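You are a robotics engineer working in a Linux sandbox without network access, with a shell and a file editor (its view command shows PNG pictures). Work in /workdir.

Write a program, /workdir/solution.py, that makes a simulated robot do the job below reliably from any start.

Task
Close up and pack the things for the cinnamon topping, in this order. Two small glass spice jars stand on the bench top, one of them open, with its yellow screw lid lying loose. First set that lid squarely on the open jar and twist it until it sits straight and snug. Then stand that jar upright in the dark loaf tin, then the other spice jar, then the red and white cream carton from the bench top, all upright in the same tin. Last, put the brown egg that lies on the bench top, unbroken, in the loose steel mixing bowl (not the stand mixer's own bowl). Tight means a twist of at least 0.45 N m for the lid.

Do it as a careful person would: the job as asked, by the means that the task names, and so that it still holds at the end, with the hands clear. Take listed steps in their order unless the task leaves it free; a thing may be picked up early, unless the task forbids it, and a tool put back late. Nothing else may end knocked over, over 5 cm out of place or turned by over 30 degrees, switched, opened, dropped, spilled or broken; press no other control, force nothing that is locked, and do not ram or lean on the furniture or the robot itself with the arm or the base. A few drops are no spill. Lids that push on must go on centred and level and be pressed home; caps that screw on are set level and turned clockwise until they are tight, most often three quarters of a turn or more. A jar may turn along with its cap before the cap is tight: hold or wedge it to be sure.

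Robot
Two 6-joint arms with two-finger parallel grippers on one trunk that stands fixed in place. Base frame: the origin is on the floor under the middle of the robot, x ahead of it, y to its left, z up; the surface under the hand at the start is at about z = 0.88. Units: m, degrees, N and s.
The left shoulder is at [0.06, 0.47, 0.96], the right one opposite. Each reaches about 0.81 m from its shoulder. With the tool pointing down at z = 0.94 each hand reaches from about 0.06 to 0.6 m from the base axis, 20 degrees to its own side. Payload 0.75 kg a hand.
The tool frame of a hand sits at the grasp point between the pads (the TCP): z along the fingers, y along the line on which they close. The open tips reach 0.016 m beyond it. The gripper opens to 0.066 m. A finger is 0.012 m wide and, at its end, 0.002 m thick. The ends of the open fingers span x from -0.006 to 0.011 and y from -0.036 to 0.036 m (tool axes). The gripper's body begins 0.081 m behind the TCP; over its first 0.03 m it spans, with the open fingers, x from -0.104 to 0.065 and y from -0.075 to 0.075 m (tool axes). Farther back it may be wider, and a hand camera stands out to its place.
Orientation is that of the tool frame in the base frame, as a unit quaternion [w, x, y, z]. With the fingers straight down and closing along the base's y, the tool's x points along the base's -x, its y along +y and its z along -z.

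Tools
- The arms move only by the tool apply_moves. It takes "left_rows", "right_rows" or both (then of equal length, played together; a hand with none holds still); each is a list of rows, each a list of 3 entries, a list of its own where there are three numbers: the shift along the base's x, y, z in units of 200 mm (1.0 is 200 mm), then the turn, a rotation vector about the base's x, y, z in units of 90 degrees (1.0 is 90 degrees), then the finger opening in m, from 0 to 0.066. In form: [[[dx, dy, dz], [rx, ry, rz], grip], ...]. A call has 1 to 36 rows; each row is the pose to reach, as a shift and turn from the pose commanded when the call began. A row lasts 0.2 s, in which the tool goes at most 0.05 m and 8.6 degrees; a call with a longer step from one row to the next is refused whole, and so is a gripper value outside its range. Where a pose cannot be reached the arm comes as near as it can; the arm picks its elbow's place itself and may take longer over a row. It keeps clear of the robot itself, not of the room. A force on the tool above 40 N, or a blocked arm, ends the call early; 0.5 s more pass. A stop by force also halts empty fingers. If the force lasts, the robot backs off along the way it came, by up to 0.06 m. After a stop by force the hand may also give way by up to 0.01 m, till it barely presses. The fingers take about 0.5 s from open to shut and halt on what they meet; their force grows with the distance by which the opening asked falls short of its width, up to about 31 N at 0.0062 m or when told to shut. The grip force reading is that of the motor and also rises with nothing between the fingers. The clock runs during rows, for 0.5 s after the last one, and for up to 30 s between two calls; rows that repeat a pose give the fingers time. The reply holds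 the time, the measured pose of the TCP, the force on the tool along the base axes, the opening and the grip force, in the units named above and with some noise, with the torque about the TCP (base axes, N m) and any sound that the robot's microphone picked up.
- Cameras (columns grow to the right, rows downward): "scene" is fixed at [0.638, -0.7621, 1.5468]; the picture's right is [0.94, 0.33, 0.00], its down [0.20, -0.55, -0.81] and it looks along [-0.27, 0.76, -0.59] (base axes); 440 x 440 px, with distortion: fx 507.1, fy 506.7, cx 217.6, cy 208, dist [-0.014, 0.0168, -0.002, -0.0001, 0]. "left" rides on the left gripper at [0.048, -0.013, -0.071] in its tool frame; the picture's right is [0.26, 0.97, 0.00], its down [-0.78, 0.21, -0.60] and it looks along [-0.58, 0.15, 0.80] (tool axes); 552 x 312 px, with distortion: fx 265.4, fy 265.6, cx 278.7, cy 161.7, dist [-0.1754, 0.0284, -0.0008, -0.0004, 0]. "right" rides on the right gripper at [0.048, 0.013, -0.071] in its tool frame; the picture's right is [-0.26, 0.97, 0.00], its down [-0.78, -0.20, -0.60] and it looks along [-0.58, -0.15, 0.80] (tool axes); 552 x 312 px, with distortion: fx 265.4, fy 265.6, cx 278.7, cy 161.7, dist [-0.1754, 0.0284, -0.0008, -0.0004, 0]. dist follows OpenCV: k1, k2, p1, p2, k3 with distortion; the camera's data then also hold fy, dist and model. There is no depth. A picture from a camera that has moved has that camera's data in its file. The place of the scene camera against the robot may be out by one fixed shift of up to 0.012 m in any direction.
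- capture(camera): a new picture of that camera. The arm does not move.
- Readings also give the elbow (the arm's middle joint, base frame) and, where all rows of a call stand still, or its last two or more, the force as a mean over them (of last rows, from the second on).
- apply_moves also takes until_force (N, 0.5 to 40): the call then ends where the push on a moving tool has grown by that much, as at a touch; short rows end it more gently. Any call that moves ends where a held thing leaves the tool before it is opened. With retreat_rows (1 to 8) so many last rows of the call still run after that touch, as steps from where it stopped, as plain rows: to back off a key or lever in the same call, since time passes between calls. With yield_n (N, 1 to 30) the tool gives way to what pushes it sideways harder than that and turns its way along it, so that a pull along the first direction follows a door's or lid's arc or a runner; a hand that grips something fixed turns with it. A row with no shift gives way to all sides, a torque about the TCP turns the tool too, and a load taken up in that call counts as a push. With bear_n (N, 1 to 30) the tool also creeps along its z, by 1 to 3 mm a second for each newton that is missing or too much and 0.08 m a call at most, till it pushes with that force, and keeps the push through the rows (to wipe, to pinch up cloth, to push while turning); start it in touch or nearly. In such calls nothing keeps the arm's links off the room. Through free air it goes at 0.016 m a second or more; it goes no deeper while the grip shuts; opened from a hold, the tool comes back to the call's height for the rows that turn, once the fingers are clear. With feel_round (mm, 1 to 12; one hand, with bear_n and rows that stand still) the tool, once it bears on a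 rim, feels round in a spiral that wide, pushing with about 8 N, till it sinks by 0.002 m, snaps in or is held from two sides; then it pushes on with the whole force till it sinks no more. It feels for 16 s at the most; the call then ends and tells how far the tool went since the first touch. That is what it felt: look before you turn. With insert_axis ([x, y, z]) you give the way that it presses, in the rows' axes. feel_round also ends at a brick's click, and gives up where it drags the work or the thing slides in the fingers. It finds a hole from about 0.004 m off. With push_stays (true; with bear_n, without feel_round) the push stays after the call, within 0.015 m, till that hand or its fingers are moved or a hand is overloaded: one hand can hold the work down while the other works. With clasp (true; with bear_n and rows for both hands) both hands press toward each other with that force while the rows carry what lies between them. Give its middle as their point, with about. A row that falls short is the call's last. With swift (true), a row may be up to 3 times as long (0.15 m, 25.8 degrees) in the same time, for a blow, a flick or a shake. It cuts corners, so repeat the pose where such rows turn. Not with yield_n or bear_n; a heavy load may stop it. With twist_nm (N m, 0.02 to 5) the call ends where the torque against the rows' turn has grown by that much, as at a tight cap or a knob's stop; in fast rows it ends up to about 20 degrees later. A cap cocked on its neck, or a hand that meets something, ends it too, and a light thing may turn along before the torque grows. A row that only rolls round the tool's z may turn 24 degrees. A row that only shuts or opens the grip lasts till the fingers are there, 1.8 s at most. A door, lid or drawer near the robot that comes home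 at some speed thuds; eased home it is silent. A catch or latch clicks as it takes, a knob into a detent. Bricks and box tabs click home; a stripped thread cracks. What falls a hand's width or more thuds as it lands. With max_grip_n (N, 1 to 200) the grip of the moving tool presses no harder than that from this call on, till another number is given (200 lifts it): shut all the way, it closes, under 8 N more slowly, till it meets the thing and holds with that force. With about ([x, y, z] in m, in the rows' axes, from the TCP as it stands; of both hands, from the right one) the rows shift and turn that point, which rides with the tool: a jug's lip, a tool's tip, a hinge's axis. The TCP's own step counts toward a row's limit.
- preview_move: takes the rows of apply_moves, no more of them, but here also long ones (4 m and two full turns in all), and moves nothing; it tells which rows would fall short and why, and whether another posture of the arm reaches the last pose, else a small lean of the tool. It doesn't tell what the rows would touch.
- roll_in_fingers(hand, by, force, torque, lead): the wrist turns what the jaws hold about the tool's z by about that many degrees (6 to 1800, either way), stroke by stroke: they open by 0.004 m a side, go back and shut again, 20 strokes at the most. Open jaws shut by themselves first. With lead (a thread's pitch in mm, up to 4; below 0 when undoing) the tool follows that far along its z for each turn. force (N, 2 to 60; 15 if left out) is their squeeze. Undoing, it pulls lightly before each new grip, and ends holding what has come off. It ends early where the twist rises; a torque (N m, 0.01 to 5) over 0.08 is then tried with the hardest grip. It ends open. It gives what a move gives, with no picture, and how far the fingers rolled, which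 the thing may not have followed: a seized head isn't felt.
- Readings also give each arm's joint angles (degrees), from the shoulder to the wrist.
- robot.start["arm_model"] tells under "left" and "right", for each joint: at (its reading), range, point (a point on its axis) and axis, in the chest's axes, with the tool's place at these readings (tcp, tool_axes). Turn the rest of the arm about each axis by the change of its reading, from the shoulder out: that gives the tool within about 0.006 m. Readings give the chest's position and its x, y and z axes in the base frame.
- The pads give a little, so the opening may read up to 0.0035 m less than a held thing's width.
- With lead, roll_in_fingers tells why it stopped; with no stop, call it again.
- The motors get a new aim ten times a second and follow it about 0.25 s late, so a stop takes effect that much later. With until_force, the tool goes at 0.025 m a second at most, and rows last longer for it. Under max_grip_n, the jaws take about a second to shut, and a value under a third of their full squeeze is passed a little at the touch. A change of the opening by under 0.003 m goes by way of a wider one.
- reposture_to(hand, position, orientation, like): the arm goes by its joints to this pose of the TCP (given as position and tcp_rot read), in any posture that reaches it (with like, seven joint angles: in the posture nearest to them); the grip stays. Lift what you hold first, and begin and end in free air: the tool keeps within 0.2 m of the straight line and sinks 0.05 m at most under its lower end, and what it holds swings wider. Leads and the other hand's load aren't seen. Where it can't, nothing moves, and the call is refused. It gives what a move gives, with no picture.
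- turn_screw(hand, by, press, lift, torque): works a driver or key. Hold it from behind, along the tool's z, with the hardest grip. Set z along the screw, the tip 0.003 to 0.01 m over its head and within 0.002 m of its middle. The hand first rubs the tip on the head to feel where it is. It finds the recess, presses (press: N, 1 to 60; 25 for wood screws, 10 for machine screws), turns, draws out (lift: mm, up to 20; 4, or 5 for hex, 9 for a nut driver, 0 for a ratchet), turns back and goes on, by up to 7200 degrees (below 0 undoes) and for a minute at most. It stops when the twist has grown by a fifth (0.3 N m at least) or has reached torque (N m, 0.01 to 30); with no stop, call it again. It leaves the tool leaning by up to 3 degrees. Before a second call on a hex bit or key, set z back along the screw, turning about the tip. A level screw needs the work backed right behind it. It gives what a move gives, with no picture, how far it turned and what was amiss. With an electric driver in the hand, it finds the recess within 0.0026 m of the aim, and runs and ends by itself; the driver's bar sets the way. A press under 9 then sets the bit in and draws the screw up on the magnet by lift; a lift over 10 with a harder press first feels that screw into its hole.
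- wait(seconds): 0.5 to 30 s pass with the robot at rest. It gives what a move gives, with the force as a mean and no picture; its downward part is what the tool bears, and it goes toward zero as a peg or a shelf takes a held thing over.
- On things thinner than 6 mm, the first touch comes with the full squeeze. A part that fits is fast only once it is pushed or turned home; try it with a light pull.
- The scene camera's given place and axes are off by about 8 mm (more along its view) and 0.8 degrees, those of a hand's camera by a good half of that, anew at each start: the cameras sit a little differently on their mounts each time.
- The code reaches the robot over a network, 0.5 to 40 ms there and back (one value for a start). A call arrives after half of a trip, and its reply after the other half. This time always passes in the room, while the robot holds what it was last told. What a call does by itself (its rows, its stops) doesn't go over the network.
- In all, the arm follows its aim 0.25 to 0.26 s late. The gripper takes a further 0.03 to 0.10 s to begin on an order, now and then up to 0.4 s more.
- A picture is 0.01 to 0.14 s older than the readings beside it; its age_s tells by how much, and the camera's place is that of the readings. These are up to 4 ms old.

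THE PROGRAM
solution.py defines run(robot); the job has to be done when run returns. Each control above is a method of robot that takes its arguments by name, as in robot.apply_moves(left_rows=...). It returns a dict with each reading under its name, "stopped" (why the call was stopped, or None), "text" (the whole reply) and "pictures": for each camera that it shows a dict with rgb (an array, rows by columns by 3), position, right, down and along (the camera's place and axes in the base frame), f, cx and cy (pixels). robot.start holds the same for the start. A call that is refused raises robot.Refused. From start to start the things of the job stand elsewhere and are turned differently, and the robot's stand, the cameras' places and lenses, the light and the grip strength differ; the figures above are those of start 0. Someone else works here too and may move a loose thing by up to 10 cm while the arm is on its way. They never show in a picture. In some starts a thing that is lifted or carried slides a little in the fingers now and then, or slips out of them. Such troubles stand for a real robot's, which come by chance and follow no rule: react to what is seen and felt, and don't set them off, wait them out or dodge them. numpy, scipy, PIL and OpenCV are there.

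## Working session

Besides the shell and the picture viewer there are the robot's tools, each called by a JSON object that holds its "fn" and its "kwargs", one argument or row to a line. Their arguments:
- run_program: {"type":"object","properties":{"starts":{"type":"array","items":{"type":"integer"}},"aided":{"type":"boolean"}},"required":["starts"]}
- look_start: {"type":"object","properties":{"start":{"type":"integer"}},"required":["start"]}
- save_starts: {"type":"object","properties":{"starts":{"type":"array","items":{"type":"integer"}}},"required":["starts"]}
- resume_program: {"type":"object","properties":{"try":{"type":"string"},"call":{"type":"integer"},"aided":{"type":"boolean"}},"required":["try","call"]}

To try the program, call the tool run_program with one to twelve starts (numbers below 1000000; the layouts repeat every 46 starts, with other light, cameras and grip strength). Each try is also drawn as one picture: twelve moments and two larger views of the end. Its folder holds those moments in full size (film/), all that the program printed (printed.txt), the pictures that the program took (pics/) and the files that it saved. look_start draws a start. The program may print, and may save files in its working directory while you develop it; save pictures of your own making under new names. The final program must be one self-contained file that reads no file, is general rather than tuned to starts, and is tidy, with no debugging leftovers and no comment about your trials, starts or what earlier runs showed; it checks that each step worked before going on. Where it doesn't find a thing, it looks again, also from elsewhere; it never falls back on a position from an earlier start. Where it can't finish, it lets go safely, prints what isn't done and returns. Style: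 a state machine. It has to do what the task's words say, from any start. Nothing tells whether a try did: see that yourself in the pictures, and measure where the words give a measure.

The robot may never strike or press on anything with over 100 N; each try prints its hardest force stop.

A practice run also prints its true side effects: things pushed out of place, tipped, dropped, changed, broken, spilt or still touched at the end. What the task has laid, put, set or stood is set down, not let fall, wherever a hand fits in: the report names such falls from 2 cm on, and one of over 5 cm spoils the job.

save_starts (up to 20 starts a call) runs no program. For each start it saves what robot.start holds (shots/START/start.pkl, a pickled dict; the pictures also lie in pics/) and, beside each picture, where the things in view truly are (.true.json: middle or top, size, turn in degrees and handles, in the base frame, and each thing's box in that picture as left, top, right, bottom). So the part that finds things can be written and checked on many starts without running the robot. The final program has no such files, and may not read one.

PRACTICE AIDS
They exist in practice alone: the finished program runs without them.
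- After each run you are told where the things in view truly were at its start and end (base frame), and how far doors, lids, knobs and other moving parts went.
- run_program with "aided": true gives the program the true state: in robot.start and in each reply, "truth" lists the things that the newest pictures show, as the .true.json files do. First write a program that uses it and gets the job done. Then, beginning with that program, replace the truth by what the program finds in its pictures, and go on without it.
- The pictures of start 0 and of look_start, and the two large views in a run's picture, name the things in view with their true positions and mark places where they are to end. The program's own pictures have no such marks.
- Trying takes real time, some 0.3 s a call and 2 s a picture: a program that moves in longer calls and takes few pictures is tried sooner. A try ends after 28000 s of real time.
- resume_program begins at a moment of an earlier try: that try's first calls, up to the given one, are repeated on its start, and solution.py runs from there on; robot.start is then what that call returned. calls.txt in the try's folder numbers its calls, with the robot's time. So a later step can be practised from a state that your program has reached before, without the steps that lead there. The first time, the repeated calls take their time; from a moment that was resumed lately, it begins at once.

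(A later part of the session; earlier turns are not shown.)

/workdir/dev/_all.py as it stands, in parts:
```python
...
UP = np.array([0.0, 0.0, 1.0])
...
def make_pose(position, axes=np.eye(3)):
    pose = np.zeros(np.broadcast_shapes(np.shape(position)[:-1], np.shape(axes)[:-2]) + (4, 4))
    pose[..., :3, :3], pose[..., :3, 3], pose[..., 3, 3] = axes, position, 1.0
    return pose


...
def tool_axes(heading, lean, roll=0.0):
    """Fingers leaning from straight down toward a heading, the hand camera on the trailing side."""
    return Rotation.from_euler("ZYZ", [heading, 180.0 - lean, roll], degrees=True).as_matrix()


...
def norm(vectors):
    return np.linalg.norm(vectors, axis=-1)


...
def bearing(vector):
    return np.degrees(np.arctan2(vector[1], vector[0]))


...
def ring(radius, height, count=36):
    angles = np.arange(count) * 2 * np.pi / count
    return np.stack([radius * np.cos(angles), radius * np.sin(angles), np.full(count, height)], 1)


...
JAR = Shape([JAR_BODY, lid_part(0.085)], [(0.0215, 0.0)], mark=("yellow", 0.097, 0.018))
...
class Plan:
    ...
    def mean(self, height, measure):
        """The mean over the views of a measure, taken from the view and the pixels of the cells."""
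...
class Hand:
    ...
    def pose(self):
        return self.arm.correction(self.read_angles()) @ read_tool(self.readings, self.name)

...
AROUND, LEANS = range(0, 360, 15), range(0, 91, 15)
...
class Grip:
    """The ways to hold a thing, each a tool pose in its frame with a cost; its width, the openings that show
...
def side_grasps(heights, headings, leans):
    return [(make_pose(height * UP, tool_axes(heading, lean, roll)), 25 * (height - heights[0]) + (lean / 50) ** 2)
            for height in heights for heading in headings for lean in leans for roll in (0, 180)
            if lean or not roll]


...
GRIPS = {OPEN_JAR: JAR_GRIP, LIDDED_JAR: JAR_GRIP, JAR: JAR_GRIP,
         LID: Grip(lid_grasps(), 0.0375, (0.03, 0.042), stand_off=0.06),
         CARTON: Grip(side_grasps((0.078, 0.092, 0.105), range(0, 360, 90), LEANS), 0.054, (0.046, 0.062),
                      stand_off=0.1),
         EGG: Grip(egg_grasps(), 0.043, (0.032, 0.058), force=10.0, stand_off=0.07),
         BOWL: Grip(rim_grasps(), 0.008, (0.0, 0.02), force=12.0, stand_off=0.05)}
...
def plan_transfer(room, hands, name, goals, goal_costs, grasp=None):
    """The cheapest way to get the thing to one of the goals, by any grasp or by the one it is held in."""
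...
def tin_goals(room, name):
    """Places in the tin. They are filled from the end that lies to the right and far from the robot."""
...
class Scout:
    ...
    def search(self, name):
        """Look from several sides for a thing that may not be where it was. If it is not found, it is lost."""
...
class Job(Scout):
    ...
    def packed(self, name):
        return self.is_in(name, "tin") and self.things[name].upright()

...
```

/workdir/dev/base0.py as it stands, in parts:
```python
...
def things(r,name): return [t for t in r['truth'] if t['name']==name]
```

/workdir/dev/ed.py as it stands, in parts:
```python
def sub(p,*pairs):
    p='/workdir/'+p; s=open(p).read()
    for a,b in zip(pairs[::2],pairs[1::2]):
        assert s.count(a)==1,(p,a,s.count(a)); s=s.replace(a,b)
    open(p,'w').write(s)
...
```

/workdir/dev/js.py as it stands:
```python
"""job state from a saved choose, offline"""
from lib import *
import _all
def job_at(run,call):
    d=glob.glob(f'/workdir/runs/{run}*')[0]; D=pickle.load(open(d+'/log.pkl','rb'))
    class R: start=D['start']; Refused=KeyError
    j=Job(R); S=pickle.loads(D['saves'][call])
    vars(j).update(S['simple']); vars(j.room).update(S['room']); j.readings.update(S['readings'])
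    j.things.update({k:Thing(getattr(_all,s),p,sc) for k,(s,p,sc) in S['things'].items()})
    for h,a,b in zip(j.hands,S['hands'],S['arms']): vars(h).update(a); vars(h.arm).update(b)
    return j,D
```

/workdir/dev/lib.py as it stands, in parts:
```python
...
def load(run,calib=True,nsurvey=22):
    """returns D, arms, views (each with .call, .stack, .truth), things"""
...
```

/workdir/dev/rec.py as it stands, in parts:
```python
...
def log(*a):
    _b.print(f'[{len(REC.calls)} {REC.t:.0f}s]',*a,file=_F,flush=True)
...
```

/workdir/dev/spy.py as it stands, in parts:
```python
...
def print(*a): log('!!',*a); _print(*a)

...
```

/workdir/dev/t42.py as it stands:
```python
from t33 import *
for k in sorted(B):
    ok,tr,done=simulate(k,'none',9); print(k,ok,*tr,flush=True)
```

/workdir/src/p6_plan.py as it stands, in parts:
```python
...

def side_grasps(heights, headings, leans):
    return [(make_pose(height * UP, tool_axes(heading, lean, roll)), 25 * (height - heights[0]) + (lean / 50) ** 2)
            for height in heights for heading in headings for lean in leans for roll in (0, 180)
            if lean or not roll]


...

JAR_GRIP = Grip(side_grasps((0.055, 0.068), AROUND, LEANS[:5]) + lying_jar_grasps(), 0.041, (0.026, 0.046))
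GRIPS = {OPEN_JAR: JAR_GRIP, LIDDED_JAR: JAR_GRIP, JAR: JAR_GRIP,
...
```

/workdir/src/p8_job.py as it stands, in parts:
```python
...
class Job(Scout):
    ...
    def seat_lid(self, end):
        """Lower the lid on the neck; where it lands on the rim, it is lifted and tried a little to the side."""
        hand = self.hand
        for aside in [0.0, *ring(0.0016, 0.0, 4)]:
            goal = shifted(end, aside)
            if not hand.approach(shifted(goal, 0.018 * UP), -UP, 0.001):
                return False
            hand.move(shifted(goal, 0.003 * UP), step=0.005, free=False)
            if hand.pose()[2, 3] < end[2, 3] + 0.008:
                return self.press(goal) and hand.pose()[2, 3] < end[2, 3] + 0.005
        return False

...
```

```bash
cd /workdir/dev && cat t33.py; cat > t68.py <<'E'
"""cost of jar grasps by height, from saved states"""
from js import *
import _all
part=int(sys.argv[1]); base=_all.JAR_GRIP
H=(0.04,0.048,0.055,0.068)
for d in sorted(glob.glob('/workdir/runs/03[345]_start*'))[part::2]:
    run=d.split('/')[-1]; D=pickle.load(open(d+'/log.pkl','rb')); seen=set()
    for c in sorted(D['saves']):
        S=pickle.loads(D['saves'][c])
        if not S['simple']['tight'] or S['simple']['lost']: continue
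        j,_=job_at(run,c); todo=[n for n in ('open jar','other jar') if not j.packed(n)]
        if not todo or todo[0] in seen: continue
        name=todo[0]; seen.add(name); out=[]
        for h in H:
            _all.GRIPS[JAR]=Grip(side_grasps((h,),AROUND,LEANS[:5]),0.041,(0.026,0.046))
            t=plan_transfer(j.room,j.hands,name,*tin_goals(j.room,name))
            if t: a=j.things[name].pose@t.grasp; out.append(f"{t.cost:5.1f}{t.hand.name[0]} l{np.degrees(np.arccos(-a[2,2])):2.0f} {'u' if a[2,0]<0 else 'o'} hd{bearing(a[:3,2]):4.0f}")
            else: out.append('-'*19)
        print(f'{run[4:]:11}{name[:3]}',*out,sep=' | ',flush=True)
E
export OMP_NUM_THREADS=1 OPENBLAS_NUM_THREADS=1; time (python3 t68.py 0 > o0.txt & python3 t68.py 1 > o1.txt; wait); sort -k2,2 o0.txt o1.txt
```

```text
"""planner after a thing has been moved by up to 10 cm"""
from t19 import *
B=pickle.load(open('bowls.pkl','rb')); rng=np.random.default_rng(int(sys.argv[2])); GAP=float(sys.argv[3]) if sys.argv[3:] else .015
HI=float(sys.argv[4]) if sys.argv[4:] else 9
class FJ: start=START; Refused=KeyError
def displace(room,name):
    th=room.things[name]; names=room.within(name)
    for _ in range(200):
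        d=rng.uniform(.05,.1)*toward(rng.uniform(0,360)); p=make_pose(th.pose[:3,3]+d,yawed(rng.uniform(-20,20))@th.pose[:3,:3])
        if apply(p,th.shape.points)[:,0].min()>room.edge+.005 and p[0,3]<max(th.pose[0,3]+.03,room.edge+.24) and GAP<room.gaps(p,th.shape.skin,names,False).min()<HI: break
    else: return None
    M=p@np.linalg.inv(th.pose)
    for n in names: room.things[n].pose=M@room.things[n].pose
    return p[:2,3]
def simulate(k,moved,when):
    J=Job(FJ); room=mk(k); J.room,J.things=room,room.things
    if k in B: room.things['bowl'].pose[:2,3]=B[k][:2]
    J.give_up=None; tr=[]; done=None
    for i in range(25):
        try:
            if done is None and when==0: done=displace(room,moved)
            st=J.choose()
            if done is None and st and (J.errand.name==moved or J.errand.destination==moved): done=displace(room,moved); when=9; st=J.choose()
        except Setback as e: tr.append('SETBACK '+str(e)); return False,tr,done
        if st is None: return not J.steps_left(),tr,done
        if st==J.hold_jar: J.tight=True; room.things['open jar'].shape=JAR; continue
        n,t=J.errand.name,J.transfer; tr.append(f"{n[:5]}{'' if J.errand.destination else '*'} {t.hand.name[0]}{t.cost:.0f}")
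        if t.goal is None: room.things[n].pose=make_pose(room.things['bowl'].pose[:3,3]+FLOOR*UP); continue
        M=t.goal@np.linalg.inv(room.things[n].pose)
        for m in room.within(n): room.things[m].pose=M@room.things[m].pose
        if J.errand.destination=='open jar': J.turned=0.
    return False,tr,done
if __name__=='__main__':
  for i in range(int(sys.argv[1])):
    k=int(rng.choice(list(B))); moved=list(SHAPES)[i%7]; t0=time.time(); ok,tr,done=simulate(k,moved,int(rng.integers(2)))
    worst=max([int(''.join(c for c in x.split()[-1] if c.isdigit()) or 0) for x in tr],default=0)
    print('ok' if ok else 'FAIL',k,moved,done,*(tr if not ok or worst>25 or len(tr)>8 else []),flush=True)
start15    ope |  11.7l l45 u hd -76 |  10.1l l45 u hd -76 |   9.3l l45 u hd -76 |   8.1l l45 u hd -76
start16    ope |  11.3l l45 u hd -75 |   9.5l l45 u hd -75 |   8.5l l45 u hd -75 |   7.6l l45 u hd -75
start18    ope |  10.0r l31 o hd 105 |   8.4r l31 o hd 119 |   8.1r l31 u hd  90 |   6.7r l31 u hd  75
start25    ope |  11.4l l45 u hd -75 |   9.7l l45 u hd -75 |   8.8l l45 u hd -75 |   7.8l l45 u hd -75
start33    ope |   7.6r l15 u hd  90 |   7.3r l15 u hd  90 |   6.9r l15 u hd  90 |   5.9r l30 u hd  75
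start46    ope |   7.0r l15 u hd  74 |   6.6r l15 u hd  74 |   6.4r l15 u hd  90 |   5.7r l30 u hd  90
start64    ope |  10.0r l30 o hd 105 |   8.5r l30 o hd 120 |   8.1r l30 u hd  90 |   6.7r l30 u hd  75
start15    oth |   8.0l l30 u hd -75 |   7.4l l30 u hd -75 |   7.1l l30 u hd -30 |   5.7l l30 u hd -45
start16    oth |   7.6l l30 u hd -60 |   6.9l l30 u hd -60 |   6.2l l30 u hd -30 |   5.7l l30 u hd -45
start18    oth |  18.9l l30 o hd -15 |  16.1l l45 u hd -15 |  11.6l l45 o hd -15 |   9.2l l45 o hd -15
start25    oth |   7.8l l30 u hd -60 |   7.2l l30 u hd -60 |   6.4l l30 u hd -15 |   5.8l l30 u hd -30
start33    oth |  12.5l l30 o hd  45 |  10.8l l30 o hd  45 |  10.3l l30 o hd  45 |   9.1l l30 u hd  30
start46    oth |   7.4l l30 u hd -75 |   6.8l l30 u hd -75 |   6.6l l30 u hd -75 |   6.1l l30 u hd -60
start64    oth |  19.1l l30 o hd -15 |  16.1l l45 u hd -15 |  11.9l l45 o hd -15 |   9.7l l45 o hd -15
start4620  ope |  10.4r l30 o hd 105 |   8.9r l30 o hd 105 |   8.4r l30 u hd  76 |   7.1r l30 u hd  61
start4621  ope |  10.0r l30 o hd 120 |   8.4r l30 o hd 120 |   8.2r l30 u hd  75 |   6.8r l30 u hd  75
start4622  ope |  14.4l l45 u hd -75 |  11.7r l30 o hd  90 |  10.8r l30 o hd  90 |   8.1r l45 o hd  90
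start4623  ope |  16.4l l45 u hd -75 |  13.1r l30 o hd  75 |  11.3r l45 o hd 105 |   8.4r l45 o hd  75
start4624  ope |   7.4r l15 u hd  92 |   7.1r l15 u hd  92 |   6.7r l15 u hd  92 |   5.9r l30 u hd  91
start4626  ope |  14.4r l30 o hd  90 |  11.6r l30 o hd  90 |  10.4r l30 o hd  90 |   8.2r l45 o hd 105
start4627  ope | ------------------- |  18.9r l45 o hd  16 |  14.3r l45 o hd  16 |  10.1r l45 o hd  76
start4628  ope |  18.8r l30 o hd  15 |  13.2r l45 o hd -15 |  10.9r l45 o hd -15 |   8.7r l45 o hd 105
start4629  ope |   7.6r l16 u hd  90 |   7.4r l16 u hd  90 |   6.9r l16 u hd  76 |   5.9r l31 u hd  76
start4630  ope |  15.2r l30 o hd  90 |  12.3r l30 o hd  90 |  10.9r l45 o hd  90 |   8.3r l45 o hd  90
start4631  ope |  10.4r l30 o hd 119 |   8.9r l30 o hd 119 |   8.5r l30 o hd 104 |   7.1r l30 u hd  74
start4633  ope |   7.7r l15 u hd  90 |   7.4r l15 u hd  90 |   7.0r l15 u hd  90 |   6.0r l30 u hd  90
start4620  oth |   8.4l l30 u hd -60 |   7.8l l30 u hd -60 |   7.6l l30 u hd -60 |   6.6l l30 u hd -30
start4621  oth |  18.3l l45 u hd -75 |  14.9l l45 u hd -60 |  12.5l l45 o hd -15 |   9.0l l45 u hd -60
start4622  oth |  10.8l l30 u hd -45 |   9.5l l30 o hd   0 |   8.3l l30 u hd -15 |   7.4l l30 u hd -30
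start4623  oth |  10.8l l30 u hd -60 |   9.0l l45 u hd -75 |   7.9l l45 u hd -75 |   6.4l l30 u hd -45
start4624  oth |   9.5l l30 u hd -75 |   8.9l l45 u hd -90 |   7.8l l45 u hd -90 |   6.8l l30 u hd -60
start4626  oth |   9.4l l30 u hd -60 |   8.1l l30 o hd   0 |   6.8l l30 u hd -30 |   6.0l l30 u hd -45
start4627  oth |  14.9l l30 o hd   0 |  12.1l l30 o hd -15 |  10.2l l45 o hd  15 |   8.5l l45 o hd -15
start4628  oth | ------------------- |  19.1l l45 o hd -15 |  13.5l l45 o hd -15 |  10.6l l45 o hd -15
start4629  oth |  13.2l l30 o hd   0 |  10.2l l45 u hd -75 |   9.1l l45 u hd -75 |   8.1l l45 u hd -75
start4630  oth |  11.2l l30 u hd -60 |   9.4l l45 u hd -75 |   8.3l l30 u hd -30 |   6.8l l30 u hd -45
start4631  oth |  13.9l l45 u hd -75 |  10.6l l45 u hd -75 |  10.1l l45 u hd -75 |   7.9l l45 u hd -75
start4633  oth |  12.4l l30 o hd  45 |  10.5l l30 o hd  45 |  10.0l l30 o hd  45 |   9.0l l30 u hd  30
start23000 ope |   7.1r l15 u hd  75 |   6.6r l15 u hd  75 |   6.4r l15 u hd  75 |   5.7r l30 u hd  90
start23002 ope |   8.5l l30 u hd -75 |   7.8l l30 u hd -75 |   7.6l l30 u hd -75 |   7.2l l30 u hd -75
start23002 ope |   8.6l l30 u hd -75 |   8.0l l30 u hd -75 |   7.7l l45 u hd -90 |   7.3l l45 u hd -90
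start23004 ope |  10.2r l31 o hd  91 |   8.6r l31 o hd 106 |   8.1r l31 u hd  76 |   6.9r l30 u hd  61
start23006 ope |   9.4l l30 u hd -76 |   9.8l l30 u hd -76 |   7.7l l45 u hd -90 |   7.3l l45 u hd -90
start23007 ope |   7.3r l15 u hd  45 |   7.0r l15 u hd  45 |   6.6r l15 u hd  45 |   5.8r l30 u hd  60
start23010 ope | ------------------- |  18.0l l60 u hd -45 |  14.3l l60 u hd -45 |  10.6l l60 u hd -45
start23012 ope |  14.3l l45 u hd -75 |  13.3l l45 u hd -75 |  11.4r l45 o hd  90 |   8.5r l45 o hd  90
start23015 ope |  11.9l l45 u hd -75 |  10.2l l45 u hd -75 |   9.3l l45 u hd -75 |   8.0l l45 u hd -75
start23016 ope |  11.3l l45 u hd -75 |   9.6l l45 u hd -75 |   8.7l l45 u hd -75 |   7.7l l45 u hd -75
start23018 ope |   9.9r l30 o hd 105 |   8.3r l30 o hd 105 |   8.0r l30 u hd  90 |   6.6r l30 u hd  75
start23018 ope |   9.9r l30 o hd 105 |   8.4r l30 o hd 105 |   8.1r l30 u hd  90 |   6.7r l30 u hd  75
start23019 ope |   7.1r l14 u hd  92 |   6.8r l14 u hd  92 |   6.5r l14 u hd  75 |   5.8r l29 u hd  75
start23025 ope |  11.2l l44 u hd -75 |   9.6l l44 u hd -75 |   8.8l l44 u hd -75 |   7.7l l44 u hd -75
start23025 ope |  11.2l l45 u hd -75 |   9.5l l45 u hd -75 |   8.7l l45 u hd -75 |   7.6l l45 u hd -75
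start23000 oth |   7.4l l30 u hd -75 |   6.8l l30 u hd -75 |   6.6l l30 u hd -75 |   6.1l l30 u hd -60
start23002 oth |   6.7l l15 u hd -60 |   6.2l l15 u hd -15 |   6.0l l15 u hd -30 |   5.9l l15 u hd -30
start23002 oth |   6.7l l15 u hd -60 |   6.3l l15 u hd -60 |   6.0l l15 u hd -30 |   5.9l l15 u hd -30
start23004 oth |   8.9l l30 u hd -30 |   8.2l l30 u hd -30 |   7.3l l30 u hd -30 |   5.9l l30 u hd -30
start23006 oth |   6.4l l15 u hd -75 |   6.0l l15 u hd -75 |   5.6l l15 u hd -45 |   5.5l l15 u hd -45
start23007 oth |  16.9r l30 o hd  30 |  12.3r l45 o hd  30 |  10.1r l45 o hd  30 |   8.9l l45 o hd   0
start23010 oth |   8.1l l30 u hd   0 |   7.5l l30 u hd   0 |   7.3l l30 u hd   0 |   6.6l l30 u hd -15
start23012 oth |  10.0l l30 u hd -45 |   9.6l l45 u hd -60 |   8.5l l45 u hd -60 |   7.0l l30 u hd -30
start23015 oth |   8.0l l30 u hd -75 |   7.4l l30 u hd -75 |   7.0l l30 u hd -30 |   5.7l l30 u hd -45
start23016 oth |   7.7l l30 u hd -60 |   7.0l l30 u hd -60 |   6.3l l30 u hd -30 |   5.7l l30 u hd -45
start23018 oth |  18.5l l30 o hd -15 |  15.6l l45 o hd   0 |  11.2l l45 o hd -15 |   9.0l l45 o hd -15
start23018 oth |  18.8l l30 o hd -15 |  16.1l l45 o hd   0 |  11.3l l45 o hd -15 |   9.0l l45 o hd -15
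start23019 oth |  10.1l l30 u hd -75 |   8.9l l45 u hd -90 |   7.8l l45 u hd -90 |   7.0l l30 u hd -60
start23025 oth |   7.6l l15 u hd -30 |   7.2l l15 u hd -30 |   6.1l l30 u hd -15 |   5.7l l30 u hd -30
real	1m10.356s
user	2m16.711s
sys	0m2.518s
```

```bash
cd /workdir && python3 - <<'E'
import sys; sys.path.insert(0,'dev')
from ed import *
sub('src/p6_plan.py','''def side_grasps(heights, headings, leans):
    return [(make_pose(height * UP, tool_axes(heading, lean, roll)), 25 * (height - heights[0]) + (lean / 50) ** 2)
''','''def side_grasps(heights, headings, leans):
    """Round a standing thing; the deeper it sits in the fingers, the more securely it is held."""
    return [(make_pose(height * UP, tool_axes(heading, lean, roll)), 200 * (height - heights[0]) + (lean / 50) ** 2)
''','side_grasps((0.055, 0.068), AROUND, LEANS[:5])','side_grasps((0.048, 0.056, 0.068), AROUND, LEANS[:5])')
E
cd dev; cat > t69.py <<'E'
"""lid descents: offset from the neck by truth, and outcome"""
from notes import *
import re
rows=[]
for d in sorted(glob.glob('/workdir/runs/03[1245]_start*')):
    run=d.split('/')[-1]; D=pickle.load(open(d+'/log.pkl','rb'))
    if not D['start'].get('truth'): continue
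    L=open(d+'/out.txt').read().split('\n'); last=None
    for i,l in enumerate(L):
        m=re.search(r'^\[(\d+).* load lid .*\] \[([^\]]*)\] tilt',l)
        if m:
            last=int(m.group(1)); hand=[k for k in L[:i] if ' err ' in k and '  r [' in k][-1]; hp=np.array(hand.split('r [')[1].split(']')[0].split(),float)
        if '== set_down lid' in l and hp[2]>1 :
            tr=D['calls'][last-1][2].get('truth') or []
            lid=[t for t in tr if t['name']=='lid' and norm(np.array(t['centre'])-hp)<.03]; jar=[t for t in tr if t['name']=='spice jar' and norm(np.array(t['centre'][:2])-hp[:2])<.02]
            if not lid or not jar: continue
            off=np.array(lid[0]['centre'][:2])-hp[:2]-jar[0]['centre'][:2]; out=[]
            for k in L[i+1:]:
                if '==' in k or 'grip' in k: break
                if 'press' in k:
                    p=np.array(k.split('r [')[1].split(']')[0].split(),float); ez=float(k.split('err [')[1].split(']')[0].split()[2])
                    ok=ez<5; out.append(((p[:2]+off)*1000,ok))
                    if ok: break
            rows.append((run,last,out,lid[0].get('tilt')))
A=[(norm(o),ok) for r in rows for o,ok in r[2]]
for lo,hi in ((0,.8),(.8,1.3),(1.3,1.8),(1.8,2.4),(2.4,3),(3,9)):
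    s=[ok for d,ok in A if lo<=d<hi]; print(lo,hi,len(s),np.mean(s).round(2))
print('first offsets',np.mean([r[2][0][0] for r in rows],0),np.std([r[2][0][0] for r in rows],0),'success at',np.mean([o for r in rows for o,ok in r[2] if ok],0),np.std([o for r in rows for o,ok in r[2] if ok],0))
print('tries',collections.Counter(len(r[2]) if r[2][-1][1] else 'fail' for r in rows))
for r in rows:
    if len(r[2])>3: print(r[0],r[1],r[3],[(o.round(1).tolist(),int(ok)) for o,ok in r[2]])
E
python3 t69.py
```

```text
0 0.8 18 0.72
0.8 1.3 24 0.67
1.3 1.8 22 0.27
1.8 2.4 25 0.24
2.4 3 13 0.15
3 9 17 0.06
first offsets [0.45 0.33] [0.95 1.02] success at [0.31 0.07] [0.97 0.93]
tries Counter({1: 33, 'fail': 10, 3: 4, 2: 3, 4: 2, 5: 2})
031_start32 60 1 [([1.6, 0.6], 0), ([3.3, 0.3], 0), ([2.4, 1.8], 0), ([-0.2, -0.9], 1)]
032_start59 82 0 [([-0.6, 1.6], 0), ([0.3, 3.7], 0), ([1.1, 1.5], 0), ([0.0, 0.0], 0), ([1.0, 1.4], 0)]
032_start61 109 1 [([1.7, 1.8], 0), ([2.8, 0.9], 0), ([1.5, 3.4], 0), ([0.8, 2.0], 0), ([2.0, 1.0], 0)]
034_start23000 82 2 [([1.3, 0.0], 0), ([2.6, 0.6], 0), ([0.0, 2.8], 0), ([-0.9, 1.0], 0), ([0.2, -0.3], 1)]
034_start23019 121 0 [([0.6, 0.1], 0), ([2.7, 0.2], 0), ([1.7, 3.0], 0), ([0.8, 0.9], 0), ([2.4, -0.3], 0)]
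034_start23019 176 2 [([0.4, -0.1], 0), ([3.2, 1.6], 0), ([0.3, 2.9], 0), ([-0.8, 0.8], 0), ([0.3, -0.0], 0)]
034_start23019 224 3 [([0.2, -1.3], 0), ([1.8, -0.5], 0), ([1.6, 1.3], 0), ([0.1, -1.2], 0), ([0.7, -1.1], 0)]
034_start23019 271 3 [([0.8, -1.2], 0), ([3.0, 0.5], 0), ([1.2, 0.4], 0), ([-0.7, -1.3], 0), ([1.1, -1.1], 0)]
035_start18 85 1 [([-0.6, -0.3], 0), ([2.1, -0.5], 0), ([-0.7, 1.2], 0), ([-1.4, 0.0], 0), ([1.1, -1.7], 0)]
035_start23002 87 2 [([1.4, 1.4], 0), ([1.4, 1.2], 0), ([1.4, 2.9], 0), ([2.6, 1.3], 0), ([1.0, 2.1], 0)]
035_start23002 141 0 [([0.6, 1.9], 0), ([1.5, 3.4], 0), ([1.9, 2.7], 0), ([-0.6, 2.3], 0), ([1.0, 0.1], 0)]
035_start23018 84 2 [([0.5, 1.1], 0), ([3.3, 2.0], 0), ([0.5, 1.8], 0), ([-1.3, 0.5], 0), ([0.7, -1.3], 0)]
035_start23018 129 1 [([1.5, 1.4], 0), ([3.0, 1.1], 0), ([1.1, 3.4], 0), ([-0.2, 1.8], 0), ([2.0, 0.6], 1)]
035_start46 85 1 [([1.5, 0.3], 0), ([2.7, 0.8], 0), ([0.6, 1.6], 0), ([-0.1, 0.6], 1)]
```

```bash
cd /workdir && python3 - <<'E'
import sys; sys.path.insert(0,'dev')
from ed import *
sub('src/p8_job.py','[0.0, *ring(0.0016, 0.0, 4)]','[0.0, *ring(0.0014, 0.0, 6)]')
E
cd dev && export OMP_NUM_THREADS=1 OPENBLAS_NUM_THREADS=1 && time python3 t42.py 0 0; cd .. && dev/b.sh
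```

```text
0 True open * r10 lid r7 open  r7 other l7 carto l7 egg r1
1 True open * r12 lid r7 open  r7 other l8 carto l7 bowl* r4 egg r1
2 True open * r8 lid r6 open  l8 other l6 carto l6 egg r1
3 True open * r13 lid r8 open  r12 other l10 carto l8 egg r1
4 True open * r9 lid r5 open  r9 other l8 carto l7 bowl* r6 egg r3 bowl* r2
5 True open * r11 lid r7 open  r7 other l10 carto l7 bowl* r8 egg r2 bowl* r3
6 True lid r7 open  l9 other l6 carto l6 egg r1
7 True open * r12 lid r6 open  r7 other r11 carto l8 bowl* r9 egg r1 bowl* r4
8 True open * r9 lid r5 open  r9 other l7 carto l7 bowl* r8 egg r2 bowl* r3
9 True open * r11 lid r7 open  l8 other l6 carto l6 egg r1
10 True open * r11 lid r9 open  l15 other l7 carto l8 bowl* r8 egg r1 bowl* r3
11 True lid r7 open  r9 other l13 carto l9 egg r2
12 True open * r9 lid r6 open  r12 other l10 carto l8 bowl* r15 egg r5 bowl* r5
13 True open * r9 lid r6 open  r12 other l9 carto l8 bowl* r10 egg r2 bowl* r4
14 True open * r11 lid r7 open  r7 other l10 carto l8 egg r3
15 True open * r9 lid r12 open  l10 other l7 carto l7 bowl* r14 egg r4 bowl* r5
16 True open * r9 lid r12 open  l10 other l7 carto l8 bowl* r9 egg r4 bowl* r2
17 True open * r11 lid r9 open  r14 other l12 carto l9 bowl* r11 egg r4 bowl* r3
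18 True open * r14 lid r8 open  r8 other l12 carto l9 bowl* r21 egg r10 bowl* r4
19 True open * r11 lid r7 open  r7 other l9 carto l7 bowl* r8 egg r1 bowl* r4
20 True open * r9 lid r5 open  r9 other l8 carto l7 bowl* r7 egg r1 bowl* r3
21 True open * r13 lid r8 open  r8 other l11 carto l9 egg r1
24 True open * r10 lid r7 open  r7 other l9 carto l7 egg r2
25 True open * r8 lid r12 open  l10 other l7 carto l8 egg r2
27 True open * r12 lid r9 open  r14 other l12 carto l9 bowl* r11 egg r1 bowl* r6
28 True open * r18 lid* r6 lid* r5 lid r16 open  r12 other l16 carto l11 bowl* r6 egg r1 bowl* r2
29 True open * r11 lid r7 open  r7 other l10 carto l8 bowl* r6 egg r1 bowl* r2
32 True open * r9 lid r6 open  r12 other l10 carto l8 egg r1
real	2m37.507s
user	2m32.497s
sys	0m3.611s
```

```bash
cd /workdir; ls; ls runs | tail -30; cat dev/b.sh; wc -l src/*
```

```text
a.png
dev
m1.png
m2.png
pics
runs
shots
solution.py
src
start0
033_start4624
033_start4626
033_start4627
033_start4628
033_start4629
033_start4630
033_start4631
033_start4633
034_start23000
034_start23002
034_start23004
034_start23006
034_start23007
034_start23010
034_start23012
034_start23015
034_start23016
034_start23018
034_start23019
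034_start23025
035_start15
035_start16
035_start18
035_start23002
035_start23018
035_start23025
035_start25
035_start33
035_start46
035_start64
#!/bin/bash
# b.sh: build the program with recorder and spy;  b.sh final: without
cd /workdir
if [ "$1" = final ]; then cat src/p[1-9]*.py > solution.py; else cat src/p[1-9]*.py dev/rec.py dev/spy.py $1 > solution.py; fi
python3 -c "import solution" && python3 -m pyflakes solution.py 2>/dev/null | head
   289 src/p1_base.py
    71 src/p2_calib.py
   119 src/p3_shapes.py
   212 src/p4_vision.py
   136 src/p5_hand.py
   427 src/p6_plan.py
   190 src/p7_scout.py
   499 src/p8_job.py
  1943 total
```

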